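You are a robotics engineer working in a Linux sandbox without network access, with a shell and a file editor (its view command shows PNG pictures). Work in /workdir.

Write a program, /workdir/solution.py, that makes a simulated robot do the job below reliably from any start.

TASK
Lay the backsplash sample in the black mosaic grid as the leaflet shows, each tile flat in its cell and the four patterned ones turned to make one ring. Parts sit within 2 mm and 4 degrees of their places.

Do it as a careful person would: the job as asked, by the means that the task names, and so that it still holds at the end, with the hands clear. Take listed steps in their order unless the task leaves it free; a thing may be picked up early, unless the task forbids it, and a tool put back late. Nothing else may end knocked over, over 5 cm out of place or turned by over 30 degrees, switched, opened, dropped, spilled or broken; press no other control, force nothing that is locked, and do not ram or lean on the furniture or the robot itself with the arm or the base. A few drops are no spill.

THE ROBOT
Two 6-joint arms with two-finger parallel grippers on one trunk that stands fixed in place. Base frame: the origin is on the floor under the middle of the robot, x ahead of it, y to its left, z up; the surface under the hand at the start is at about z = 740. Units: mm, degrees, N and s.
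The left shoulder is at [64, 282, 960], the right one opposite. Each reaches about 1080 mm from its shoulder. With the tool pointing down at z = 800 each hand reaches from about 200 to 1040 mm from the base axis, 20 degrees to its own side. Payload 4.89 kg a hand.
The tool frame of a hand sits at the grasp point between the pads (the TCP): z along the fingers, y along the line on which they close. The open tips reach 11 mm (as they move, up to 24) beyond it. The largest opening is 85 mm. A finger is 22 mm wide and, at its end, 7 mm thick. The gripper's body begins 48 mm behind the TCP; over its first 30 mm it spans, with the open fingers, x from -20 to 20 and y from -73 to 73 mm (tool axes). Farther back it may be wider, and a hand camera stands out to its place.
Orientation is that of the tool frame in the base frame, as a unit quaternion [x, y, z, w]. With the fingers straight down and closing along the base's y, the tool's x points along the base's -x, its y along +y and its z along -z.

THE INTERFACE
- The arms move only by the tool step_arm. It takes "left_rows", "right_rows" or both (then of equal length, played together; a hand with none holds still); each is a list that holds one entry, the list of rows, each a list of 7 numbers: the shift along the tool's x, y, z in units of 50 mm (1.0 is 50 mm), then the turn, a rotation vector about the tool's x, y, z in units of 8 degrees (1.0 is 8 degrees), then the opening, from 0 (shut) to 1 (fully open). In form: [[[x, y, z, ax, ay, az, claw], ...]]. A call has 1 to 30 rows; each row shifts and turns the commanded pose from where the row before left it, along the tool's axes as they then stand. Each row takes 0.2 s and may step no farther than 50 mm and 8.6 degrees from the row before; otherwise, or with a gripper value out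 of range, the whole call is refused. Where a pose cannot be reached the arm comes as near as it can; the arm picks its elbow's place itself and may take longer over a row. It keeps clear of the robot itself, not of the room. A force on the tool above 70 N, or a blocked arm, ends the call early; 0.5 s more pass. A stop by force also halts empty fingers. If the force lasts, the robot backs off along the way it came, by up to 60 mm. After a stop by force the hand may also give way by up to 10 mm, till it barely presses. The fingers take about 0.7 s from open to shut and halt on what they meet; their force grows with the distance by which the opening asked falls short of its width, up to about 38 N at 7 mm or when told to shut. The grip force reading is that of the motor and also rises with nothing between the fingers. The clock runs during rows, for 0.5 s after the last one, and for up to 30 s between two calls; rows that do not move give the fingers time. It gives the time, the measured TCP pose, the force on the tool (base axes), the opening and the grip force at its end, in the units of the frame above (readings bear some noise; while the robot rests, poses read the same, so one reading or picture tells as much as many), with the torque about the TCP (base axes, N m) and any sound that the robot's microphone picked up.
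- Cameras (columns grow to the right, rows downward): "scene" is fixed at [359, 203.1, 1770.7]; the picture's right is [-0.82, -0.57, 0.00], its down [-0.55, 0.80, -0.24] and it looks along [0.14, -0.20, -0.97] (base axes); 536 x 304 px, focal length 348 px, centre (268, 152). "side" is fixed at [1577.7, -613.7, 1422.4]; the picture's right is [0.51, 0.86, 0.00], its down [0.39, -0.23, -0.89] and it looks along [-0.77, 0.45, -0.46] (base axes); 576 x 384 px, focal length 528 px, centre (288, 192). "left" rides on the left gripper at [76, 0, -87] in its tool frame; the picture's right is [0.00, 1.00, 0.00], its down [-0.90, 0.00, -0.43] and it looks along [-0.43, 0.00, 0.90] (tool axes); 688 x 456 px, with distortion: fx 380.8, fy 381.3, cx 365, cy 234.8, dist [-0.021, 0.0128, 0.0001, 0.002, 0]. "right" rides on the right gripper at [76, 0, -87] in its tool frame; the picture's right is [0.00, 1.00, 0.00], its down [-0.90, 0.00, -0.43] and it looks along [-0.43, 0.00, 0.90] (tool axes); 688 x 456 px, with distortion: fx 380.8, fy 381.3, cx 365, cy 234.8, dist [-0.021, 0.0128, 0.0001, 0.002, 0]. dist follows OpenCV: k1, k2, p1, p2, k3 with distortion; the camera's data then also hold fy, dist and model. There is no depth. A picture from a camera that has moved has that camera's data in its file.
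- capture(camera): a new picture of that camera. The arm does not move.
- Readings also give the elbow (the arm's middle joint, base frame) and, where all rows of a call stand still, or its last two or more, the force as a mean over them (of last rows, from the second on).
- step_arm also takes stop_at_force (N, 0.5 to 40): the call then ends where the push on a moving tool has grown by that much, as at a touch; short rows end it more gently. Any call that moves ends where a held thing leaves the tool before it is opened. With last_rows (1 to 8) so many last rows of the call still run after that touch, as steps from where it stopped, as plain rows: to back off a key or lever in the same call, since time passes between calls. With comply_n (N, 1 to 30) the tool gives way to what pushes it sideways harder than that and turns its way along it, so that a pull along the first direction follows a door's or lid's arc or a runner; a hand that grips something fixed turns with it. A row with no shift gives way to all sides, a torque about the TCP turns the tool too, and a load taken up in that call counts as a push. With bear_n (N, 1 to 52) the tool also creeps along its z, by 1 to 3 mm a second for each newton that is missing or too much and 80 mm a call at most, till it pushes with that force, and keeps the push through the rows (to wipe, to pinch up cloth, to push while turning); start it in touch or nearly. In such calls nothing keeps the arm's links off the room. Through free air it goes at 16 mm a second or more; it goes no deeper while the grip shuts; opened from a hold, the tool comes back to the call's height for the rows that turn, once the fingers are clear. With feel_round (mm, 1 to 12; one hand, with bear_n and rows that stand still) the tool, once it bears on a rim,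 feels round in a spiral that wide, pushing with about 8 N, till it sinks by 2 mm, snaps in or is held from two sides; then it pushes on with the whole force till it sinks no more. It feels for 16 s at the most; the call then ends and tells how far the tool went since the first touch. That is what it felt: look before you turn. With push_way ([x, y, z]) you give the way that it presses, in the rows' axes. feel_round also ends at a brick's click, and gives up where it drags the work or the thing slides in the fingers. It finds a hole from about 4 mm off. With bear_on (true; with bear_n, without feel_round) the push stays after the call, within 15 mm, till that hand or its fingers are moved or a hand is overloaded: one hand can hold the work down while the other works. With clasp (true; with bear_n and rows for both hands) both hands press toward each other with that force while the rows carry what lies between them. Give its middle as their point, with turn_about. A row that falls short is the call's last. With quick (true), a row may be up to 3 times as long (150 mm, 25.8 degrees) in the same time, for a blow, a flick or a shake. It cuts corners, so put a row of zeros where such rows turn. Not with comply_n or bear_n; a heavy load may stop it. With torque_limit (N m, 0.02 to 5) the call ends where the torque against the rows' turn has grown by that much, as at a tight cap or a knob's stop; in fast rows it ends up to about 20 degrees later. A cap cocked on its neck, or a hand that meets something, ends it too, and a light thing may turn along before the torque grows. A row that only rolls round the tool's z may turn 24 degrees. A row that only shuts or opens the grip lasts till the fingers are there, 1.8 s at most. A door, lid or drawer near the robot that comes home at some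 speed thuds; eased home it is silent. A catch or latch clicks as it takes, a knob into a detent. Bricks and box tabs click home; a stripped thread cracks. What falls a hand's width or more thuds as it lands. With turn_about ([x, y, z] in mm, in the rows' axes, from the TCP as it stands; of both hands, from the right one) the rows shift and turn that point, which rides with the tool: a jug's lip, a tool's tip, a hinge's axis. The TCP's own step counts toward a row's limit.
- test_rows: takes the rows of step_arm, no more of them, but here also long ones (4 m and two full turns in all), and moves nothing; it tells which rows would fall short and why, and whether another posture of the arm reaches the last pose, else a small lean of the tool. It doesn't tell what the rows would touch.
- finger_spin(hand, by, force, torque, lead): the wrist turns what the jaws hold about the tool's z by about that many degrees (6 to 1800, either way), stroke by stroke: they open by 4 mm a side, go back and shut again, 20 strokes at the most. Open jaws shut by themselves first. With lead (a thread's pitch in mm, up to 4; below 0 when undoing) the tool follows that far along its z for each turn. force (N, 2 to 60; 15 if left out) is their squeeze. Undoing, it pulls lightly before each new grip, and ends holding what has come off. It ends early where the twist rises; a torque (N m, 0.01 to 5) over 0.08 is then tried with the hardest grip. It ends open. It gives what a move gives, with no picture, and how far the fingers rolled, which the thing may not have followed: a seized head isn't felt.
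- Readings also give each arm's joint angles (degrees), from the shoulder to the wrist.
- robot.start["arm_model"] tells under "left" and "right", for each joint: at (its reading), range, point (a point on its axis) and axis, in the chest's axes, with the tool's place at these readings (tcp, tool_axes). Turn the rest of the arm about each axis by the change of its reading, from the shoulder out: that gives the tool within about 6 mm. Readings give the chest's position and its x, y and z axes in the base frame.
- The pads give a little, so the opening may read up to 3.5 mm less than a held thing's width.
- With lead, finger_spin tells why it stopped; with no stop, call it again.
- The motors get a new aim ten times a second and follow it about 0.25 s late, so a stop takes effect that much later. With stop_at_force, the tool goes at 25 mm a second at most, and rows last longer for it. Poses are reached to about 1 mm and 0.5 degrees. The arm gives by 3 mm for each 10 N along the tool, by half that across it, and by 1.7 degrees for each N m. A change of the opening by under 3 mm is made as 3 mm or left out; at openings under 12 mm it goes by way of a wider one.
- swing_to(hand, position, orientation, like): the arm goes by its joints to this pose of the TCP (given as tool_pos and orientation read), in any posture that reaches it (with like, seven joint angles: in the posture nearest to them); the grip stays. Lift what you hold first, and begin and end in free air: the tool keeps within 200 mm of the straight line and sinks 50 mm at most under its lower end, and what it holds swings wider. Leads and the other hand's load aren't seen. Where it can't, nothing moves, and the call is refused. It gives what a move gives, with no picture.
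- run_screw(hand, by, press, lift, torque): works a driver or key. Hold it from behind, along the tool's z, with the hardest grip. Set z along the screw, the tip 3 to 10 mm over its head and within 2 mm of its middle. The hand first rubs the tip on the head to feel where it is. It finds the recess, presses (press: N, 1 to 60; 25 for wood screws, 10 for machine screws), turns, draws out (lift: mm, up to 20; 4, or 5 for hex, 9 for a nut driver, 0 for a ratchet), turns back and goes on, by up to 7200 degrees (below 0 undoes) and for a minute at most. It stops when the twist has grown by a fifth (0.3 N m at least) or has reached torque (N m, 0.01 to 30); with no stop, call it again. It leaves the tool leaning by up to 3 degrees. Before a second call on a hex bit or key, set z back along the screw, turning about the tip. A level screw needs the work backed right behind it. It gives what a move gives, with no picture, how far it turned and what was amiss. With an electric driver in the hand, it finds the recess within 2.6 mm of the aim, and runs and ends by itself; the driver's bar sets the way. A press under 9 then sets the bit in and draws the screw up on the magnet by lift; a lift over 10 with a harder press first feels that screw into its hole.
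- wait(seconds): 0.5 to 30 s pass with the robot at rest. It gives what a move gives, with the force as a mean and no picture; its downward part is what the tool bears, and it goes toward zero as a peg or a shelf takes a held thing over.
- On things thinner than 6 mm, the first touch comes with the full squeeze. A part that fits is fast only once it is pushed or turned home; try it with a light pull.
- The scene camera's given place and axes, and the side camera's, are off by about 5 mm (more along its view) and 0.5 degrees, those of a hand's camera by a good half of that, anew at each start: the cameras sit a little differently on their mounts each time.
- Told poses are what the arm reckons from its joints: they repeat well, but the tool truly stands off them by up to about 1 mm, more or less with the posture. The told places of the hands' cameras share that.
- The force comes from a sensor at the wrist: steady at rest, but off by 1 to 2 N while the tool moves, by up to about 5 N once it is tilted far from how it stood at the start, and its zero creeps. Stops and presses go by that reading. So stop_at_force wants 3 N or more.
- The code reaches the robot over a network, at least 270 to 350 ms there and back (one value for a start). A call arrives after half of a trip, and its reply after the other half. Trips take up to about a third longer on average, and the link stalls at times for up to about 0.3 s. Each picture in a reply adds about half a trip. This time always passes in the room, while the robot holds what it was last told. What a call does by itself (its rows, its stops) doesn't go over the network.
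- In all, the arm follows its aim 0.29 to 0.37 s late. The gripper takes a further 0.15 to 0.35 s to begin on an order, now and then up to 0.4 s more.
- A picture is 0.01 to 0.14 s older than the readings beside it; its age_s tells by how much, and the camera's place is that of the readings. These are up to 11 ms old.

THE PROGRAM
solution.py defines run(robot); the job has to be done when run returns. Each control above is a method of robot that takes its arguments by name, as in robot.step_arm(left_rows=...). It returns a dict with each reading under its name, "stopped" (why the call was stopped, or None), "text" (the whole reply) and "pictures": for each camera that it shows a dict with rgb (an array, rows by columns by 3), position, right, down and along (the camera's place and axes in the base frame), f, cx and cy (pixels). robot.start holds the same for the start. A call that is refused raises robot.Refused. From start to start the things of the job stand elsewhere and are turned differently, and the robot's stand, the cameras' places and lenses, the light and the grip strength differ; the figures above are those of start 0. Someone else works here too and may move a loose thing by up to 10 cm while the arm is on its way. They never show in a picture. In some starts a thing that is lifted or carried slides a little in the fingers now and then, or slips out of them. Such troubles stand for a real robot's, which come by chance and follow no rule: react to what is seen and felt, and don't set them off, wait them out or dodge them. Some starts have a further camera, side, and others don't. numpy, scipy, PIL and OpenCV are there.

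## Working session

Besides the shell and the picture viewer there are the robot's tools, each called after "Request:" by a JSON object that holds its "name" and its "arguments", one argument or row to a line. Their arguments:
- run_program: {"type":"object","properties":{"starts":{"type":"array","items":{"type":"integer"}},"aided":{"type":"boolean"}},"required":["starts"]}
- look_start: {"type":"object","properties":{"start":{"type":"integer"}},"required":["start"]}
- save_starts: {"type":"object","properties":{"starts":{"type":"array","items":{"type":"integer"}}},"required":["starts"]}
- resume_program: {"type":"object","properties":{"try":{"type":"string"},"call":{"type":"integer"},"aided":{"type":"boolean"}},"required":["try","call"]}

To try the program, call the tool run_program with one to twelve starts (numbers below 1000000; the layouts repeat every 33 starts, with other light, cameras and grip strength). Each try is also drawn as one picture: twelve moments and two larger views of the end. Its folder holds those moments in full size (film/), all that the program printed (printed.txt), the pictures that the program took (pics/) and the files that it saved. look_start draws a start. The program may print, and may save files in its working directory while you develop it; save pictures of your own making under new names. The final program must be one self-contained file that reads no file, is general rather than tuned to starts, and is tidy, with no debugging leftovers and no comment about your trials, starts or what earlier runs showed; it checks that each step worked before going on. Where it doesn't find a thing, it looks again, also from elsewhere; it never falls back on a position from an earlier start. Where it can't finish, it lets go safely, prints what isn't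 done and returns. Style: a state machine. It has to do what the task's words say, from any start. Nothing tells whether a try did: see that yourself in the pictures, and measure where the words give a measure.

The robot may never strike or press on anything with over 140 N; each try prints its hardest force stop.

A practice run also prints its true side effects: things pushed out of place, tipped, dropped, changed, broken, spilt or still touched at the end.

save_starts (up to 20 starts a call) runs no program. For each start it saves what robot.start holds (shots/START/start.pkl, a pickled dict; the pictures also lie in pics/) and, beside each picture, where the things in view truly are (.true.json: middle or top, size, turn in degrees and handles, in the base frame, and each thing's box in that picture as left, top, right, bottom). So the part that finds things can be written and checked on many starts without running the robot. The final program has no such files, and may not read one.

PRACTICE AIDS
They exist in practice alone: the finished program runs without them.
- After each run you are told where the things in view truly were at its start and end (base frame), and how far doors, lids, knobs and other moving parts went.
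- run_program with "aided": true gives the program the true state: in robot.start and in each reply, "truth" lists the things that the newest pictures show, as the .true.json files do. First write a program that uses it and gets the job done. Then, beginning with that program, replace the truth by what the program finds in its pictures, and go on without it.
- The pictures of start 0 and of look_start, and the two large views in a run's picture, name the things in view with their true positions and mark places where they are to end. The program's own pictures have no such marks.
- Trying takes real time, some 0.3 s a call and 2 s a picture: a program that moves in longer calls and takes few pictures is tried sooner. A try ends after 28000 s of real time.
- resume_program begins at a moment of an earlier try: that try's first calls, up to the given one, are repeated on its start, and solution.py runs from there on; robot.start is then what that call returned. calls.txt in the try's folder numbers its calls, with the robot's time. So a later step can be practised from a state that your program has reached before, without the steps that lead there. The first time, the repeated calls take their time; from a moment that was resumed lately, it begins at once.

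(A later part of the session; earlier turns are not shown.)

```bash
cd /workdir/dev; cat parts/45_world.py
```

```text
SEATED = 2.2    # a tile that looks nearer to its seat than this has dropped in between the ribs


@dataclass(eq=False)
class Tile:
    """A tile that is not yet in its cell; a stray one lies on the grid or on another tile."""
    kind: Kind
    pose: np.ndarray
    doubt: float
    stray: bool = False

    def top(self, xy):
        """The height of its upper face over these places."""
        normal = frame_of(self.pose)[:3, 2]
        return self.pose[2] + (self.kind.size[2] / 2 - (xy - self.pose[:2]) @ normal[:2]) / normal[2]


def gripped(tool, pose, quarter):
    """A tile's frame in the tool's, once the fingers have shut on it and squared it up."""
    square_on = frame_of([0, 0, 0, 0, 0, quarter * 90 * DEG])
    held = np.linalg.inv(tool) @ frame_of(pose) @ square_on
    pitch = np.arctan2(-held[2, 0], -held[0, 0])
    return frame_of([held[0, 3], 0, held[2, 3], 0, np.pi - pitch, 0]) @ np.linalg.inv(square_on)


@dataclass
class Load:
    """A tile in a hand."""
    tile: Tile
    quarter: int
    held: np.ndarray    # its frame in the tool's
    troubles: int = 0

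    def solid(self, view):
        return box(view.tool @ self.held, np.add(self.tile.kind.size, 2))

    def measure(self, view):
        """Finds how the tile sits between the fingers; tells whether the picture shows it there."""
        square_on = frame_of([0, 0, 0, 0, 0, self.quarter * 90 * DEG])
        guess, sigma = view.tool @ self.held @ square_on, [5, 1, 1, 0.4 * DEG, 3 * DEG, 0.6 * DEG]

        def fits(*ranges):
            for slide, sink, pitch in itertools.product(*ranges):
                yield fit_tile([view], self.tile.kind, guess @ frame_of([slide, 0, sink, 0, pitch * DEG, 0]), sigma, 2.5)

        fit = best_fit(fits((0, 4, -4, 9, -9), [0], [0]), 0.97)
        if fit.share < 0.8:
            slid = best_fit(fits((0, 6, -6, 13, -13), (0, -3), (0, 10, -10, 22, -22)))
            fit = slid if slid.share > fit.share + 0.15 else fit
        if fit.share < (0.45 if self.tile.kind is LINER else 0.6):
            return False
        self.held = np.linalg.inv(view.tool) @ fit.frame @ np.linalg.inv(square_on)
        return True


class World:
    """What is known of the grid, the tiles and their surroundings."""

    def __init__(self, grid):
        self.room, self.grid = None, grid
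        self.tiles, self.filled = [], set()
        self.hints = []         # kinds and places of what may be missing tiles
        self.attempts = []      # what has been tried at which place

    def cell(self, number, grid=None):
        """The frame of a tile that sits in this cell."""
        return frame_of(self.grid if grid is None else grid) @ frame_of(seat_in_grid(number))

    def empty(self, kind=None):
        return [n for n, cell in enumerate(PLAN) if n not in self.filled and kind in (None, cell[0])]

    def loose(self, kind):
        return [tile for tile in self.tiles if tile.kind is kind]

    def missing(self):
        return [kind for kind in KINDS if len(self.loose(kind)) < len(self.empty(kind))]

    def note(self, key, place):
        self.attempts.append((key, place[:2].copy()))

    def tried(self, key, place, within=6.0):
        return any(key == old and np.linalg.norm(place[:2] - xy) < within for old, xy in self.attempts)

    def things(self, *but):
        """Pose and size of the grid and of the loose tiles."""
        return [(self.grid, GRID_SIZE)] + [(t.pose, t.kind.size) for t in self.tiles if t not in but]

    def solids(self, *but):
        """The tiles, loose or laid, as solids that hide things; laid ones lean enough to leave their own edges free."""
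        return ([box(frame_of(t.pose), t.kind.size) for t in self.tiles if t not in but]
                + [box(self.cell(n), np.subtract(PLAN[n][0].size, PLAN[n][0].rounding * 0.7))
                   for n in self.filled if n not in but])

    def floor(self, xy, *but):
        """The height of whatever lies under these places."""
        height = np.maximum(self.room.top[self.room.index(xy)], TABLE_Z)
        local = turned(xy - self.grid[:2], -self.grid[5])
        over = gap_to(xy, self.grid, GRID_SIZE)
        if over.min() < 0:
            relief = np.where(rib_distance(local) < RIB_FOOT, GRID_RIDGE, np.where(over > -13, GRID_PLATE, GRID_FLOOR))
            height = np.where(over < 0, GRID_Z + relief, height)
            for n in self.filled:
                size = PLAN[n][0].size
                height[gap_to(local, seat_in_grid(n), size) < 0] = GRID_Z + GRID_FLOOR + size[2]
        for tile in self.tiles:
            if tile not in but:
                height = np.maximum(height, tile.top(xy) * (gap_to(xy, tile.pose, tile.kind.size) < 0))
        return height

    # -- the grid and what sits in it

    def set_grid(self, pose):
        """Takes a new pose of the grid, which looks the same from either end."""
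        self.grid = np.array([pose[0], pose[1], GRID_Z, 0, 0, self.grid[5] + wrap(pose[5] - self.grid[5], np.pi)])

    def grid_in(self, view, loose=1.0):
        """Measures the grid in a picture, about where it was; None if it doesn't show there."""
        fit = fit_grid([view], self.grid, 3 + loose, self.solids(), loose, self.filled)
        return fit if fit.support >= 60 and fit.share >= 0.5 and fit.spread[:2].max() <= 0.4 * loose else None

    def see_grid(self, view, loose=1.0):
        fit = self.grid_in(view, loose)
        if fit:
            self.set_grid(fit.pose)
        return fit

    def seek_grid(self, view, loose=1.0):
        """The same for a grid that may have been moved."""
        before = self.grid
        fit = self.see_grid(view, loose)
        if fit is None:
            self.set_grid(find_grid(view, before[:2] - 330, before[:2] + 330)[1])
            fit = self.see_grid(view, max(loose, 5))
        if fit is None:
            self.grid = before
        return fit

    def align(self, view):
        """Makes a picture agree with the grid's known place, which takes out the arm's own small error."""
        fit = self.grid_in(view)
        if fit:
            view.frame = frame_of(self.grid) @ np.linalg.inv(fit.frame) @ view.frame

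    def sits(self, view, cell):
        """Whether the right tile sits in a cell, the right way round; None if the picture doesn't show the cell."""
        kind, seat = PLAN[cell][0], self.cell(cell)
        if view.sees(apply(seat, np.insert(outline((0, 0), 0, kind.size), 2, kind.size[2] / 2, 1))).mean() < 0.9:
            return None
        starts = sorted(itertools.product((0, 3.5, -3.5, 7, -7), repeat=2), key=np.linalg.norm)
        fit = best_fit(fit_tile([view], kind, seat @ frame_of([x, y, 0, 0, 0, 0]), [2, 2, 0.5, 0.005, 0.005, 2 * DEG],
                                2.0, self.solids(cell), partial(colour_ends, kind)) for x, y in starts)
        face = np.insert(patch(*[(-0.35 * side, 0.35 * side) for side in kind.size[:2]]), 2, kind.size[2] / 2, 1)
        shades = shades_of(view.sample(view.rgb, view.project(apply(seat, face))[None])[0], view.bench)
        if kind is PATTERNED:
            dot = np.linalg.norm(face[:, :2] + np.array(kind.size[:2]) / 2, axis=1) < DOT_RADIUS - 1
            right_face = shades["yellow"][dot].mean() > 0.3
        else:
            right_face = kind is WHITE or shades[kind.colour].mean() > 0.3
        return bool(right_face and fit.share > 0.55 and misfit(kind, fit.frame, seat) < SEATED)

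    def question(self, cell):
        """Takes a cell for empty till a closer look tells more."""
        self.filled.discard(cell)
        self.hints.insert(0, (PLAN[cell][0], self.cell(cell)[:2, 3]))

    # -- the loose tiles

    def search_spots(self, near=None):
        """Places from which to look the bench over, those near a given one first."""
        room, spots = self.room, [self.grid[:2]]
        likely = (ndimage.distance_transform_edt(room.usable == 0) * room.PITCH < 110) & (room.inland > 10)
        left = room.xy[::4, ::4][likely[::4, ::4]]
        left = left[gap_to(left, self.grid, GRID_SIZE) > 0]
        while len(left):
            apart = np.linalg.norm(left[:, None] - left, axis=-1)
            best = (apart < 170).sum(1).argmax()
            spots.append(left[best])
            left = left[apart[best] >= 170]
        if near is None:
            return spots[1:] + spots[:1]
        return [near[:2], *sorted(spots, key=lambda spot: np.linalg.norm(spot - near[:2]))]

    def chart(self, view, z, reach):
        """A chart of just the part of the bench that a picture shows."""
        rough = Chart(view, z, AREA_LOW, AREA_HIGH, 20.0, reach=reach)
        xy = rough.xy[rough.seen]
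        return Chart(view, z, xy.min(0) - 20, xy.max(0) + 20, 2.5, reach=reach) if len(xy) else None

    def in_open(self, view, xy):
        """The share of these places on the bench that nothing tall hides."""
        return 1 - self.room.hidden(view.eye, np.insert(xy, 2, TABLE_Z + 10, 1)).mean()

    def sightings(self, view, chart, shades):
        """The tiles that lie flat on the bench and wholly in the picture."""
        seen = []
        for score, kind, pose in spot_tiles(chart, shades):
            size = np.array(kind.size[:2])
            edge, rim = outline(pose, pose[5], size + 2), outline(pose, pose[5], size + 22)
            rim = rim[(chart.at(chart.seen, rim) > 0.5) & (gap_to(rim, self.grid, GRID_SIZE) > 0)]
            on_bench = chart.at(shades["bench"], rim).mean() if len(rim) >= 15 else 0
            if (chart.at(chart.seen, edge).mean() < 0.93 or gap_to(edge, self.grid, GRID_SIZE).min() < -8
                    or on_bench < 0.35 or (on_bench < 0.6 and self.in_open(view, edge) < 0.9)):
                continue
            distance = np.linalg.norm(view.eye - pose[:3])
            others = [solid for solid in self.solids() if np.linalg.norm(solid[0][:2, 3] - pose[:2]) > 20]
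            fit = fit_tile([view], kind, frame_of(pose), [4, 4, 0.01, 1e-4, 1e-4, 4 * DEG], 4, others)
            if fit.share > 0.5:
                seen.append(Tile(kind, lying(kind, fit.pose, fit.pose[5]), distance / 200))
            elif score > 0.85 and distance > 300:
                seen.append(Tile(kind, pose, 2 + distance / 200))
        return seen

    def notice(self, view, reach=520.0):
        """Brings the loose tiles up to date with a picture; gives those that it showed."""
        chart = self.chart(view, TABLE_Z + 10, reach)
        if chart is None:
            return []
        shades, shown = chart.shades(view.bench), []
        for new in self.sightings(view, chart, shades):
            core = outline(new.pose, new.pose[5], np.array(new.kind.size[:2]) * 0.7)
            there = [t for t in self.tiles if t not in shown and gap_to(core, t.pose, t.kind.size).min() < 0]
            if any(t.stray for t in there):
                continue
            old = next((t for t in there if t.kind is new.kind), None)
            self.tiles = [t for t in self.tiles if t not in there or t is old]
            if old is None:
                self.tiles.append(new)
            else:
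                turn = wrap(new.pose[5] - old.pose[5], 2 * np.pi / old.kind.turns)
                new.pose[5] = old.pose[5] + turn
                off = np.linalg.norm(new.pose[:2] - old.pose[:2]) + 25 * abs(turn)
                if new.doubt < 1.3 * old.doubt or off > 2 * new.doubt + 2:
                    old.pose, old.doubt = new.pose, new.doubt
            shown.append(old or new)
        for tile in [t for t in self.tiles if t not in shown]:
            face = tile.pose[:2] + turned(patch(*[(-0.4 * s, 0.4 * s) for s in tile.kind.size[:2]], 4), tile.pose[5])
            if chart.at(shades["bench"], face).mean() > 0.6 and self.in_open(view, face) > 0.9:
                self.tiles.remove(tile)
        return shown

    def unexplained(self, charts, views):
        """The colours in some charts, played down where known tiles account for them."""
        each = [chart.shades(view.bench) for chart, view in zip(charts, views)]
        seen = np.maximum(sum(chart.seen for chart in charts), 1).astype(np.float32)
        shades = {name: sum(one[name] for one in each) / seen for name in each[0]}
        known = [(t.kind, t.pose) for t in self.tiles] + [(PLAN[n][0], pose_of(self.cell(n))) for n in self.filled]
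        for kind, pose in known:
            for name in ("white", "blue", "yellow") if kind is PATTERNED else (kind.colour,):
                shades[name][gap_to(charts[0].xy, pose, kind.size) < 1] *= 0.35
        return shades

    def gather_hints(self, view):
        """Notes where a picture shows something like a missing tile, however it lies."""
        chart = self.chart(view, GRID_Z + 14, 750)
        for _, kind, pose in spot_tiles(chart, self.unexplained([chart], [view]), self.missing(), 0.4) if chart else ():
            near_bench = self.room.inland[self.room.index(outline(pose, pose[5], kind.size))] > 0
            if (near_bench.mean() > 0.5 and self.in_open(view, pose[None, :2]) and not self.tried(kind, pose, 25)
                    and all(np.linalg.norm(t.pose[:2] - pose[:2]) > 15 for t in self.loose(kind))):
                self.hints.append((kind, pose[:2]))

    def find_stray(self, views, kind, near):
        """A tile that lies near a place at any height and tilt, from two pictures; None if they show none."""
        guesses = []
        for z in TABLE_Z + kind.size[2] + np.arange(0, 28, 5.4):
            charts = [Chart(view, z, near - 115, near + 115, 2.5) for view in views]
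            guesses += [(score, pose + [0, 0, z - TABLE_Z - kind.size[2], 0, 0, 0])
                        for score, _, pose in spot_tiles(charts[0], self.unexplained(charts, views), [kind], 0.35)
                        if np.linalg.norm(pose[:2] - near) < 50]
        tilts = np.array([(0, 0), (1, 0), (-1, 0), (0, 1), (0, -1)]) * 10 * DEG
        fit = best_fit(fit_tile(views, kind, frame_of(pose + [0, 0, 0, *tilt, 0]), [4, 4, 4, 0.15, 0.15, 0.1], 4,
                                [solid for solid in self.solids() if solid[0][2, 3] > pose[2] - 4])
                       for _, pose in sorted(guesses, key=lambda guess: -guess[0])[:3] for tilt in tilts)
        return Tile(kind, fit.pose, 1.5, True) if fit and fit.share > 0.45 else None

    def see_stray(self, view, tile):
        """Measures a stray tile anew; tells whether the picture shows it."""
        fit = fit_tile([view], tile.kind, frame_of(tile.pose), [2, 2, 0.3, 0.01, 0.01, 2 * DEG], 2.5)
        tile.pose = fit.pose + [0, 0, 0, 0, 0, np.round((tile.pose[5] - fit.pose[5]) / (2 * np.pi)) * 2 * np.pi]
        return fit.share > 0.4
```

```bash
cd /workdir/dev; cat parts/50_arm.py
```

```text
# ------------------------------------------------------------------ the arms
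#
# An aim is [x, y, z, lean x, lean y, yaw] of a TCP. The lean says which way and
# how far the fingers point off the vertical; the camera looks along the yaw.

DOWN = Rotation.from_euler("y", np.pi)
OPEN = 85.0
ROW_SHIFT, ROW_TURN, MOST_ROWS = 50.0, 8 * DEG, 30


class Trouble(Exception):
    """A step did not work out."""


def axes_of(aims):
    aims = np.asarray(aims, float)
    zero = np.zeros_like(aims[..., 0])
    lean = Rotation.from_rotvec(np.stack([aims[..., 4], -aims[..., 3], zero], -1))
    return (lean * Rotation.from_rotvec(np.stack([zero, zero, aims[..., 5]], -1)) * DOWN).as_matrix()


def tool_frame(aim):
    frame = np.eye(4)
    frame[:3, :3], frame[:3, 3] = axes_of(aim), aim[:3]
    return frame


def aim_of(frame):
    point = frame[:3, 2]
    lean = unit(point[:2]) * np.arctan2(np.hypot(*point[:2]), -point[2])
    upright = Rotation.from_rotvec([-lean[1], lean[0], 0]).as_matrix() @ frame[:3, :3]
    return np.r_[frame[:3, 3], lean, np.arctan2(-upright[1, 0], -upright[0, 0])]


def moved(aim, x=0.0, y=0.0, z=0.0):
    return np.asarray(aim, float) + [x, y, z, 0, 0, 0]


def at_height(aim, z):
    return moved(aim, z=z - aim[2])


def between(aims, shift, turn):
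    """The way through the aims, in steps no longer than these."""
    way = [aims[0]]
    for a, b in zip(aims, aims[1:]):
        count = max(np.linalg.norm(b[:3] - a[:3]) / shift,
                    (abs(b[5] - a[5]) + np.linalg.norm(b[3:5] - a[3:5])) / turn)
        way += list(np.linspace(a, b, int(np.ceil(count - 1e-6)) + 1)[1:])
    return np.array(way)


def hand_spheres(width):
    """Centres (tool frame) and radii of balls that hold the gripper and its camera."""
    half, tip = width / 2, tip_length(width)
    balls = [(0, 0, z, 42) for z in (-85, -115, -145, -175, -205, -240, -265)]
    balls += [(50, 0, -115, 24), (86, 0, -104, 33)]
    for s in (1, -1):
        balls += [(0, s * (half + 5), tip - 24, 16), (0, s * (half + 10), tip - 45, 20),
                  (0, s * min(half + 22, 54), -52, 22), (0, s * 42, -72, 24)]
    return np.array(balls, float)


class Arm:
    def __init__(self, robot, side, readings):
        self.robot, self.side, self.readings = robot, side, readings
        model = robot.start["arm_model"][side]
        point, axis = np.array(model["point"]), np.array(model["axis"])

        def apart(p, joint):
            return np.linalg.norm(np.cross(p - point[joint], axis[joint]))

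        self.base = point[0] + robot.start["chest position"]
        self.upper, self.fore = apart(point[3], 1), apart(point[4], 3)
        self.wrist, self.hand = apart(point[5], 6), apart(np.array(model["tcp"]), 5)
        across = np.cross(UP, np.cross(axis[1], UP))
        self.offsets = [(point[k] - point[0]) @ across for k in (1, 3, 5)]
        self.roll_range = model["range"][6][1] * DEG
        self.lens = np.linalg.inv(self.tool) @ camera_frame(robot.start["pictures"][side])
        self.mount, self.calibrated, self.bench = np.zeros(6), False, None
        self.outward = np.sign(self.base[1])
        self.rest = np.array([330, 520 * self.outward, 1240, 0, 0, 0])
        self.opening, self.parked = OPEN, False

    @property
    def tool(self):
        frame = np.eye(4)
        frame[:3, :3] = Rotation.from_quat(self.readings[self.side + "_orientation"]).as_matrix()
        frame[:3, 3] = self.readings[self.side + "_tool_pos"]
        return frame

    @property
    def aim(self):
        return self.unwound(aim_of(self.tool))

    @property
    def width(self):
        return self.readings[self.side + "_gripper_width"]

    @property
    def force(self):
        return np.array(self.readings[self.side + "_ft_force"], float)

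    def bearing(self, wrists):
        """The heading of the plane in which the arm stands to put its wrist there."""
        way = wrists - self.base
        reach = np.maximum(np.hypot(way[..., 0], way[..., 1]), abs(self.offsets[2]) + 1)
        return np.arctan2(way[..., 1], way[..., 0]) - np.arcsin(self.offsets[2] / reach)

    def unwound(self, aims):
        """The same aims, with the yaws that the last joint can take."""
        aims = np.array(aims, float)
        ahead = self.bearing(aims[..., :3] - self.hand * axes_of(aims)[..., 2])
        aims[..., 5] = ahead + wrap(aims[..., 5] - ahead)
        return aims

    def posture(self, aims, width):
        """For each aim: mm of reach to spare (below 0 if none), and balls that hold the arm."""
        axes = axes_of(aims)
        wrist = aims[:, :3] - self.hand * axes[:, :, 2]
        bearing = self.bearing(wrist)
        ahead = np.c_[heading(bearing), np.zeros(len(aims))]
        across = np.cross(UP, ahead)
        link = unit(np.cross(axes[:, :, 2], across))
        knuckle = wrist - self.wrist * link
        u, v = ((knuckle - self.base) * ahead).sum(1), knuckle[:, 2] - self.base[2]
        span = np.hypot(u, v)
        spare = np.minimum(self.upper + self.fore - span, span - 190)
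        roll = np.arctan2((np.cross(-axes[:, :, 0], link) * axes[:, :, 2]).sum(1),
                          -(axes[:, :, 0] * link).sum(1))
        roll += np.round((aims[:, 5] - bearing - roll) / (2 * np.pi)) * 2 * np.pi
        spare[np.abs(roll) > self.roll_range - 4 * DEG] = -100
        spare[np.abs((axes[:, :, 2] * across).sum(1)) > np.cos(25 * DEG)] = -100
        bend = np.clip((self.upper ** 2 + span ** 2 - self.fore ** 2) / (2 * self.upper * span), -1, 1)
        rise = np.arctan2(v, u) + np.arccos(bend)
        elbow = self.base + self.upper * (np.cos(rise)[:, None] * ahead + np.sin(rise)[:, None] * UP)
        end = knuckle - self.offsets[2] * across
        upper, fore = self.offsets[0] * across, self.offsets[1] * across
        capsules = [(self.base + upper, elbow + upper, 62, 9), (elbow + upper, elbow + fore, 68, 3),
                    (elbow + fore, end + fore, 48, 11), (end + fore - 0.15 * upper, knuckle, 50, 5),
                    (knuckle - 25 * link, wrist, 50, 4)]
        hand = hand_spheres(width)
        centres = [a + k * (b - a) for a, b, _, count in capsules for k in np.linspace(0, 1, count)]
        centres = np.concatenate([np.stack(centres, 1),
                                  aims[:, None, :3] + np.einsum("nij,kj->nki", axes, hand[:, :3])], 1)
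        radii = np.r_[[r for _, _, r, count in capsules for _ in range(count)], hand[:, 3]]
        return spare, centres, radii

    def rows(self, aims, step, turn=ROW_TURN):
        way = between([self.aim, *aims], step, turn)
        axes, rows = axes_of(way), []
        for k in range(1, len(way)):
            shift = (way[k, :3] - way[k - 1, :3]) @ axes[k - 1] / ROW_SHIFT
            turn = Rotation.from_matrix(axes[k - 1].T @ axes[k]).as_rotvec() / ROW_TURN
            rows.append([*map(float, shift), *map(float, turn), self.opening / OPEN])
        return rows

    def still(self, count):
        return [[0.0] * 6 + [self.opening / OPEN]] * count

    def play(self, rows, **options):
        """Plays rows; tells why they were stopped, if they were."""
        for k in range(0, len(rows), MOST_ROWS):
            reply = self.robot.step_arm(**{self.side + "_rows": [rows[k:k + MOST_ROWS]]}, **options)
            self.readings.update(reply)
            if reply["stopped"]:
                return reply["stopped"]
        return None

    def can_follow(self, aims):
        rows = self.rows(aims, 120.0, 25 * DEG)[:MOST_ROWS] or self.still(1)
        reply = self.robot.test_rows(**{self.side + "_rows": [rows]})
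        return not reply.get(self.side + " hand would fall short")

    def move(self, *aims, step=45.0, **options):
        return self.play(self.rows(aims, step) + self.still(1), **options)

    def miss(self, aim):
        """How far the hand is from an aim, with turns counted at the end of a long tile."""
        off = self.unwound(aim) - self.aim
        return np.linalg.norm(off[:2]) + 40 * abs(off[5])

    def settle(self, aim, tolerance):
        """Goes to an aim nearby. The arm ignores tiny steps, so it comes at it anew if it ends beside it."""
        stopped = self.move(aim, step=20.0)
        for _ in range(4):
            if stopped or self.miss(aim) < tolerance:
                break
            stopped = self.move(aim + [3, 3, 3, 0, 0, 2 * DEG], aim, step=20.0)
        if stopped or self.miss(aim) > 2 * tolerance + 1:
            raise Trouble(f"the {self.side} hand did not come to its place")

    def feel_down(self, z):
        """Sinks to a height, or till something is in the way; tells how far above it the hand stays."""
        self.move(at_height(self.aim, z), step=4.0, stop_at_force=4.0)
        return self.aim[2] - z

    def rise(self, by):
        return self.move(moved(self.aim, z=by), step=20.0)

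    def grip(self, opening):
        self.opening = float(np.clip(opening, 0, OPEN))
        return self.play(self.still(3))

    def look(self):
        picture = self.robot.capture(camera=self.side)["pictures"][self.side]
        tool = camera_frame(picture) @ np.linalg.inv(self.lens)
        return View(picture, self.mount, tool, self.width, self.bench)


def move_both(arms, aims):
    rows = [arm.rows([aim], 45.0) for arm, aim in zip(arms, aims)]
    count = max(map(len, rows)) + 1
    rows = [own + arm.still(count - len(own)) for arm, own in zip(arms, rows)]
    for k in range(0, count, MOST_ROWS):
        reply = arms[0].robot.step_arm(**{arm.side + "_rows": [own[k:k + MOST_ROWS]] for arm, own in zip(arms, rows)})
        arms[0].readings.update(reply)
```

```bash
cd /workdir/dev; cat parts/60_plan.py
```

```text
# ------------------------------------------------------------------ planning

FINGER_HALF, FINGER_THICK = 11.0, 7.5
GRIP_DEPTH, LEAST_DEPTH = 7.0, 4.8
HOVER = 58.0            # of the TCP over a grasp, for a look at the tile
PRESS_HOVER = 30.0      # of the shut fingers over a tile, before and after a slide
CARRY_Z = TABLE_Z + 72  # of the TCP with a load
SHOVE_GAP = 8.0         # between the fingers and the grid before a push
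LOW_TOP = TABLE_Z + 36  # tiles and grid stay below this
MARGINS = (6.0, -2.0, -10.0)    # round the arm's ample balls; the later ones where there is no other way
AJAR = 72.0             # the opening of an empty hand on its way


@dataclass
class Grasp:
    arm: Arm
    tile: Tile
    key: tuple          # side, quarter turns against the tile, shift along the fingers' width
    aim: np.ndarray
    opening: float
    cost: float

    @property
    def held(self):
        """The tile in the tool's frame."""
        return np.linalg.inv(tool_frame(self.aim)) @ frame_of(self.tile.pose)


@dataclass
class Carry:
    """Take a tile to a cell or, if that is None, to a place on the bench."""
    grasp: Grasp
    cell: int
    target: np.ndarray  # the tile's frame there


@dataclass
class Drag:
    """Slide a tile, or with None the grid, under the shut fingers."""
    arm: Arm
    tile: Tile
    key: tuple
    aim: np.ndarray     # where the fingers bear on it
    shift: np.ndarray


def shifted(pose, xy):
    return pose + np.r_[xy, 0, 0, 0, 0]


def touching(aims):
    """The aims at which the lowest part of the shut fingers, not the TCP, is at these aims' places."""
    aims = np.array(aims, float)
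    tips = np.array([(x, y, tip_length(0)) for x in (-11, 11) for y in (-7, 7)])
    corners = np.einsum("...ij,kj->...ki", axes_of(aims), tips)
    weights = np.exp(-corners[..., 2:])
    aims[..., :3] -= (weights * corners).sum(-2) / weights.sum(-2)
    return aims


class Planner:
    def __init__(self, world, arms):
        self.world, self.arms = world, arms
        self.margin = MARGINS[0]

    def without(self, tiles, plan, *arguments):
        """What a plan gives with some tiles out of the way."""
        known, self.world.tiles = self.world.tiles, [t for t in self.world.tiles if t not in tiles]
        result = plan(*arguments)
        self.world.tiles = known
        return result

    # -- what the arms can do

    def leeway(self, arm, aims, width, load=None):
        """For each aim the reach to spare and the arm's room; `load` is a kind and its held frame."""
        aims = np.asarray(aims, float)
        spare, centres, radii = arm.posture(aims, width)
        room = (self.world.room.room_round(centres) - radii).min(1)
        room = np.minimum(room, (centres[:, :, 2] - radii - LOW_TOP)[:, radii > 23].min(1) + 6)
        if load:
            kind, held = load
            half = kind.size[1] / 2
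            spots = apply(held, np.outer([-1, 0, 1], [kind.size[0] / 2 - half, 0, 0]))
            spots = aims[:, None, :3] + np.einsum("nij,kj->nki", axes_of(aims), spots)
            room = np.minimum(room, self.world.room.room_round(spots).min(1) - 1.3 * half)
        return spare - 10, room - self.margin

    def ease(self, arm, aims, width, rise, load=None):
        """How well the arm can come down on each aim; below 0 if it can't."""
        aims = arm.unwound(aims)
        column = np.concatenate([moved(aims, z=k * rise) for k in (0, 0.5, 1)])
        return np.minimum(*self.leeway(arm, column, width, load)).reshape(3, -1).min(0)

    def route(self, arm, goal, width, load=None):
        """Aims that lead the arm clear of everything to a goal, as short and low as may be."""
        start, goal = arm.aim, arm.unwound(goal)
        spare, room = self.leeway(arm, [start, goal], width, load)
        least_spare, least_room = min(spare.min(), 0) - 3, min(room.min() - 1, 12)

        def length(way):
            steps = np.diff([start, *way], axis=0)
            return np.linalg.norm(steps[:, :3] * [1, 1, 3 if load else 1], axis=1).sum()

        ways = [[goal], [np.r_[start[:3], goal[3:]], goal], [np.r_[goal[:3], start[3:]], goal]]
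        middle, low = (start + goal) / 2, max(start[2], goal[2])
        for z in {low, low + 50, low + 120, max(low, 1080), max(low, 1180)}:
            ways += [[at_height(start, z), goal], [at_height(goal, z), goal],
                     [at_height(start, z), at_height(goal, z), goal]]
            for x, y in itertools.product((-240, -120, -50, 0, 50, 120, 240), repeat=2):
                via = at_height(moved(middle, x, y), z)
                first, last = np.r_[via[:3], start[3:]], np.r_[via[:3], goal[3:]]
                ways += [[via, goal], [first, last, goal], [at_height(start, z), first, last, goal],
                         [first, last, at_height(goal, z), goal]]
        for way in sorted(ways, key=lambda way: round(length(way)) + 5 * len(way)):
            aims = between([start, *way], 15, 6 * DEG)
            spare, room = self.leeway(arm, aims, width, load)
            ends = np.minimum(np.arange(len(aims)), np.arange(len(aims))[::-1])
            if spare.min() >= least_spare and (room >= np.minimum(least_room + ends, max(least_room, 8))).all():
                yield way

    def viewpoints(self, arm, point, distances, yaws=None):
        """Aims from which the hand's camera has a point in the middle of its picture, the best first."""
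        bearing = arm.bearing(np.asarray(point))
        yaws = bearing + np.arange(-150, 151, 30) * DEG if yaws is None else yaws
        options = list(itertools.product(distances, yaws, np.array([0, 15, 30, 45, -15]) * DEG))
        aims = np.array([np.r_[point, lean * heading(bearing), yaw] for _, yaw, lean in options])
        axes = axes_of(aims)
        sight = axes @ [-np.sin(15 * DEG), 0, np.cos(15 * DEG)]
        distance = np.array([option[0] for option in options])
        aims[:, :3] -= distance[:, None] * sight + axes @ arm.lens[:3, 3]
        aims = arm.unwound(aims)
        spare, room = self.leeway(arm, aims, OPEN)
        eyes = np.asarray(point) - distance[:, None] * sight
        good = (spare > 15) & (room > 15) & (aims[:, 2] > LOW_TOP + 40) & (aims[:, 0] > 280)
        cost = distance * (1 + 1.5 * (1 + sight[:, 2])) + 15 * np.abs(aims[:, 5] - arm.aim[5]) + 60 * np.hypot(*aims[:, 3:5].T)
        return [aims[k] for k in np.argsort(cost)
                if good[k] and not self.world.room.hidden(eyes[k], np.array([point], float))[0]]

    # -- taking a tile

    def bite(self, tile, quarter, along):
        """Where the fingers find room beside a tile: aim, opening and cost; None if they don't."""
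        yaw, width = tile.pose[5] + quarter * 90 * DEG, tile.kind.size[1]
        middle = tile.pose[:2] + along * heading(yaw)
        top = tile.top(middle + np.outer([-1, 1], width / 2 * heading(yaw + 90 * DEG))).min()
        best = None
        for play in (6.0, 4.5, 3.2, 2.3):
            one = patch((-FINGER_HALF - 2, FINGER_HALF + 2), (width / 2, width / 2 + FINGER_THICK + play + min(play, 3)))
            under = self.world.floor(middle + turned(np.vstack([one, -one]), yaw), tile).max()
            tips = max(top - GRIP_DEPTH, under + 0.3)
            cost = 3 * (6 - play) + 0.5 * abs(along) + 12 * (tips - top + GRIP_DEPTH)
            if top - tips >= LEAST_DEPTH and (best is None or cost < best[2]):
                best = np.r_[middle, tips + tip_length(width), 0, 0, yaw], width + 2 * play, cost
            if tips == top - GRIP_DEPTH:
                break
        return best

    def grasps(self, tile, arms=None, margin=0.0):
        """The ways to take a tile, the best first."""
        arms = [arm for arm in arms or self.arms if np.linalg.norm(tile.pose[:2] - arm.base[:2]) < 950 - margin]
        square = tile.kind.size[0] == tile.kind.size[1]
        found = []
        for quarter, along in itertools.product((0, 1) if square else (0,), (0, 7, -7) if square else (0, 12, -12, 22, -22)):
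            bite = self.bite(tile, quarter, along) if arms else None
            for arm in arms if bite else ():
                aim, opening, cost = bite
                aims = arm.unwound([aim, aim + [0, 0, 0, 0, 0, np.pi]])
                ease = np.minimum(self.ease(arm, aims, opening, HOVER), self.ease(arm, moved(aims, z=HOVER), AJAR, 0))
                for half in (0, 1):
                    key = (arm.side, quarter + 2 * half, along * (1 - 2 * half))
                    if ease[half] >= margin and key not in tile.barred:
                        found.append(Grasp(arm, tile, key, aims[half], opening, cost + max(0, 30 - ease[half])))
        return sorted(found, key=lambda grasp: grasp.cost)

    def regrasp(self, grasp):
        """The same grasp on a tile that has been measured anew."""
        there = Tile(grasp.tile.kind, grasp.tile.pose, 0.0)
        found = self.without([grasp.tile], self.grasps, there, [grasp.arm], -4)
        return next((replace(g, tile=grasp.tile) for g in found if g.key == grasp.key), None)

    # -- laying it

    def seats(self, arm, kind, held, cell, grid=None):
        """The ways to hold a tile in a cell: the tile's frames, the aims and how easy each is."""
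        frames = [self.world.cell(cell, grid) @ frame_of([0, 0, 0, 0, 0, 2 * np.pi * k / kind.turns])
                  for k in range(kind.turns)]
        aims = arm.unwound([aim_of(frame @ np.linalg.inv(held)) for frame in frames])
        return frames, aims, self.ease(arm, aims, kind.size[1] + 10, HOVER - 10, (kind, held))

    def best_seat(self, arm, kind, held, cell, yaw, margin=0.0):
        """The cost and the tile's frame of the best of them, for a hand that comes with this yaw."""
        frames, aims, ease = self.seats(arm, kind, held, cell)
        options = []
        for frame, aim, room in zip(frames, aims, ease):
            fingers = frame[:2, 3] + np.outer([-1, 1], (kind.size[1] / 2 + 6) * heading(aim[5] + 90 * DEG))
            crowded = self.world.floor(fingers).max() > GRID_Z + GRID_RIDGE + 1
            if room >= margin:
                options.append((max(0, 30 - room) + 3 * abs(aim[5] - yaw) + 8 * crowded, frame))
        return min(options, key=lambda option: option[0], default=None)

    def lowest(self, aim, width):
        """The least height of the TCP at which the fingertips stay clear of what lies below."""
        one = patch((-FINGER_HALF, FINGER_HALF), (width / 2 + 0.5, width / 2 + FINGER_THICK))
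        under = self.world.floor(aim[:2] + turned(np.vstack([one, -one]), aim[5])).max()
        return under + tip_length(width) + FINGER_HALF * np.hypot(*aim[3:5])

    def best_carry(self, grasps, cell):
        """The cost and the plan of the best way to bring a tile to a cell with one of these grasps."""
        best = (np.inf, None)
        for grasp in grasps:
            if grasp.cost < best[0]:
                seat = self.best_seat(grasp.arm, grasp.tile.kind, grasp.held, cell, grasp.aim[5])
                cost = grasp.cost + seat[0] if seat else np.inf
                if cost < best[0]:
                    best = (cost, Carry(grasp, cell, seat[1]))
        return best

    def servers(self, cell, grid=None, margin=0.0):
        """The arms that can lay a tile in a cell."""
        kind = PLAN[cell][0]
        tool = np.r_[0, 0, kind.size[2] / 2 - GRIP_DEPTH + tip_length(kind.size[1]), 0, 0, 0]
        turns = (0, 90, 180, 270) if kind is PATTERNED else (0,)
        helds = [np.linalg.inv(tool_frame(tool + [0, 0, 0, 0, 0, turn * DEG])) for turn in turns]
        return [arm for arm in self.arms
                if any(self.seats(arm, kind, held, cell, grid)[2].max() >= margin for held in helds)]

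    # -- making a tile available

    def gaps(self, points, things):
        return np.min([gap_to(points, pose, size) for pose, size in things], 0)

    def is_free(self, kind, pose):
        return self.gaps(outline(pose, pose[5], kind.size), self.world.things()).min() > 8

    def places(self, tile, near, avoid=(), gap=20.0):
        """Free poses for a tile on the bench, the nearest first."""
        room, things = self.world.room, self.world.things(tile) + list(avoid)
        xy = room.xy[::2, ::2][room.usable[::2, ::2] > tile.kind.size[1] / 2 + 2]
        xy = xy[self.gaps(xy, things) > tile.kind.size[1] / 2 + gap]
        yaws = self.world.grid[5] + np.arange(0, 360, 30) * DEG
        for spot in xy[np.argsort(np.linalg.norm(xy - near[:2], axis=1))]:
            edges = spot + turned(outline((0, 0), 0, tile.kind.size, 12), yaws[:, None])
            free = (self.gaps(edges, things).min(1) > gap) & (room.usable[room.index(edges)].min(1) > 0)
            for yaw in sorted(yaws[free], key=lambda yaw: abs(wrap(yaw - near[5]))):
                yield lying(tile.kind, spot, yaw)

    def grasps_at(self, tile, pose, arms, margin):
        """The grasps that there would be on a tile if it lay at this pose."""
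        grasps = self.without([tile], self.grasps, Tile(tile.kind, pose, 0.0), arms, margin)
        return [grasp for grasp in grasps if grasp.cost < 26 and abs(grasp.key[2]) < 10]

    def resting_place(self, arm, tile, held, takers, avoid=()):
        """A tile's frame on the bench, where this arm can put it and one of the takers can take it."""
        for gap in (20.0, 14.0):
            for pose in self.places(tile, tile.pose, avoid, gap):
                if all(min(np.linalg.norm(pose[:2] - a.base[:2]) for a in group) < 905 for group in ([arm], takers)):
                    aim = aim_of(frame_of(pose) @ np.linalg.inv(held))
                    if (self.ease(arm, [aim], AJAR, HOVER, (tile.kind, held))[0] >= 5
                            and self.grasps_at(tile, pose, takers, 10)):
                        return frame_of(pose)
        return None

    def presses(self, tile):
        """The ways to put a fingertip on a tile, the best first: arm, key, aim."""
        xs, ys = ({0.0, max(side / 2 - 10, 0), -max(side / 2 - 10, 0)} for side in tile.kind.size[:2])
        options = np.array(list(itertools.product(xs, ys, (0, 15, 26, 34, 42, 50), range(-60, 61, 15),
                                                  (0, 45, -45, 90, -90, 160, -160))))
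        spots, (lean, swing, turn) = options[:, :2], options[:, 2:].T
        xy, found = tile.pose[:2] + turned(spots, tile.pose[5]), []
        for arm in self.arms:
            way = np.arctan2(*(tile.pose[:2] - arm.base[:2])[::-1]) + swing * DEG
            aims = np.c_[xy, tile.top(xy), (lean * DEG)[:, None] * heading(way), way + turn * DEG]
            aims = arm.unwound(touching(aims))
            ease = self.ease(arm, aims, 0, PRESS_HOVER)
            cost = (lean + 20 * (spots != 0).sum(1) + np.abs(swing) / 4 + np.abs(turn) / 20
                    + 2 * np.maximum(0, 20 - ease))
            found += [(cost[k], arm, (arm.side, *options[k, :3]), aims[k]) for k in np.flatnonzero(ease >= 0)]
        return [press[1:] for press in sorted(found, key=lambda press: press[0]) if press[2] not in tile.barred]

    def lanes(self, tile, takers, avoid):
        """Straight slides that end where a tile can be taken: the shift and the tiles in the way."""
        room, edge = self.world.room, outline(tile.pose, tile.pose[5], tile.kind.size, 8)
        steps, found = np.arange(0, 270, 10.0), []
        others = [t for t in self.world.tiles if t is not tile]
        for way in heading(np.arange(0, 360, 10) * DEG):
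            swept = edge + steps[:, None, None] * way
            gaps = np.array([gap_to(swept, pose, size).min(1) for pose, size in self.world.things(tile)])
            tight = gaps < np.minimum(gaps[:, :1] - 1, 6)
            standing = room.top[room.index(swept)]
            hemmed = ((standing > 0) & (standing < LOW_TOP + 15)).sum(1)
            inland = room.usable[room.index(swept.mean(1))]
            for k in range(2, len(steps)):
                if tight[0, k] or hemmed[k] > hemmed[0] or inland[k] < min(inland[0], 20):
                    break
                blockers = [t for t, close, gap in zip(others, tight[1:], gaps[1:]) if close[:k + 1].any()]
                pose = shifted(tile.pose, steps[k] * way)
                if len(blockers) > 2 or (avoid and self.gaps(swept[k], avoid).min() < 8):
                    continue
                if self.without(blockers, self.grasps_at, tile, pose, takers, 12):
                    found.append((steps[k] * way, blockers))
                    break
        return sorted(found, key=lambda lane: 200 * len(lane[1]) + np.linalg.norm(lane[0]))

    def free_up(self, tile, takers, avoid=(), depth=2):
        """A move that helps to bring a tile out of the zones, to where one of the takers can take it."""
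        grasps = self.grasps(tile)
        for arm in self.arms:
            for grasp in [grasp for grasp in grasps if grasp.arm is arm][:2]:
                target = self.resting_place(arm, tile, grasp.held, takers, avoid)
                if target is not None:
                    return Carry(grasp, None, target)
        presses = self.presses(tile)
        for shift, blockers in self.lanes(tile, takers if grasps else self.arms, avoid)[:8] if presses else ():
            drag = next((Drag(arm, tile, key, aim, shift) for arm, key, aim in presses[:40]
                         if self.ease(arm, np.linspace(aim, moved(aim, *shift), 6), 0, PRESS_HOVER).min() >= 0), None)
            if drag and not blockers:
                return drag
            if drag and depth:
                lane = [(shifted(tile.pose, share * shift), tile.kind.size) for share in np.linspace(0, 1, 9)]
                move = self.free_up(blockers[0], self.arms, [*avoid, *lane], depth - 1)
                if move:
                    return move
        return None

    # -- bringing the grid within reach

    def hook(self, shift):
        """A pull on the grid, by a rib of an empty cell."""
        way, options = unit(shift), []
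        for cell in self.world.empty():
            kind, frame = PLAN[cell][0], self.world.cell(cell)
            half = np.abs(way @ frame[:2, :2]) @ kind.size[:2] / 2
            xy = frame[:2, 3] + way * max(half - FINGER_HALF - 3, 0)
            ahead, aside = turned(xy - self.world.grid[:2], -np.arctan2(way[1], way[0]))
            across = half < FINGER_HALF + 1
            for arm, turn in itertools.product(self.arms, (90, -90) if across else (0, 180)):
                yaw = np.arctan2(way[1], way[0]) + turn * DEG
                aim = arm.unwound(touching([*xy, GRID_Z + GRID_FLOOR, 0, 0, yaw]))
                ease = self.ease(arm, np.linspace(aim, moved(aim, *shift), 4), 0, HOVER).min()
                if ease >= 0:
                    cost = 3 * abs(aside) - ahead + 200 * (kind is LINER) + max(0, 40 - ease) + 3 * abs(aim[5] - arm.aim[5])
                    options.append((cost, Drag(arm, None, (), aim, shift)))
        return min(options, key=lambda option: option[0], default=(0, None))[1]

    def shove(self, shift):
        """A push on a side of the grid with both open fingers, for the greater part of a shift."""
        grid = self.world.grid
        side = round(wrap(np.arctan2(shift[1], shift[0]) - grid[5]) / (90 * DEG))
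        yaw = grid[5] + side * 90 * DEG
        way = heading(yaw)
        xy = grid[:2] - (GRID_SIZE[side % 2] / 2 + FINGER_HALF + SHOVE_GAP) * way
        shift, options = (shift @ way + SHOVE_GAP) * way, []
        for arm, turn in itertools.product(self.arms, (0, np.pi)):
            aim = arm.unwound([*xy, TABLE_Z + 4.5 + tip_length(OPEN), 0, 0, yaw + turn])
            ease = self.ease(arm, np.linspace(aim, moved(aim, *shift), 4), OPEN, HOVER).min()
            options += [(min(ease, 30) - 5 * arm.parked - turn, Drag(arm, None, (), aim, shift))] if ease >= -6 else []
        return max(options, key=lambda option: option[0], default=(0, None))[1]

    def bring_grid(self):
        """A move that helps to bring every empty cell within an arm's reach."""
        world = self.world
        ways = heading(world.grid[5] + np.arange(4) * 90 * DEG)
        cells = sorted(world.empty(), key=lambda cell: len(self.servers(cell)))
        for margin, distance, way in itertools.product((8, 0), np.arange(10, 171, 10), ways):
            there = shifted(world.grid, distance * way)
            edge = outline(there, there[5], GRID_SIZE[:2] + 10)
            if (world.room.inland[world.room.index(there)] < 60 or world.room.top[world.room.index(edge)].any()
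                    or not all(self.servers(cell, there, margin) for cell in cells)):
                continue
            lane = [(shifted(world.grid, share * distance * way), GRID_SIZE) for share in (0.5, 1.1)]
            blockers = [t for t in world.tiles
                        if self.gaps(outline(t.pose, t.pose[5], t.kind.size), lane).min() < 8]
            move = self.free_up(blockers[0], self.arms, lane) if blockers else self.hook(distance * way)
            if move:
                return move
        return None

    def next_move(self, kind):
        """What to do next toward laying the tiles of this kind; None if there is no way."""
        for self.margin in MARGINS:
            move = self.move_for(kind)
            if move:
                return move
        return None

    def move_for(self, kind):
        world = self.world
        if not all(self.servers(cell) for cell in world.empty()):
            move = self.bring_grid()
            if move:
                return move
        tiles, cells = world.loose(kind), [cell for cell in world.empty(kind) if self.servers(cell)]
        grasps = [self.grasps(tile) for tile in tiles]
        options = [[self.best_carry(own, cell) for cell in cells] for own in grasps]
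        if not tiles or not cells:
            return None
        pairs = list(zip(*linear_sum_assignment([[min(cost, 1e4) for cost, _ in row] for row in options])))
        direct = [options[t][c] for t, c in pairs if options[t][c][1]]
        if direct:
            return min(direct, key=lambda option: option[0] + 100 * option[1].grasp.arm.parked)[1]
        takers = [arm for arm in self.arms if any(arm in self.servers(cell) for cell in cells)]
        for tile in sorted(tiles, key=lambda tile: tile.pose[0]):
            move = self.free_up(tile, takers)
            if move:
                return move
        return None
```

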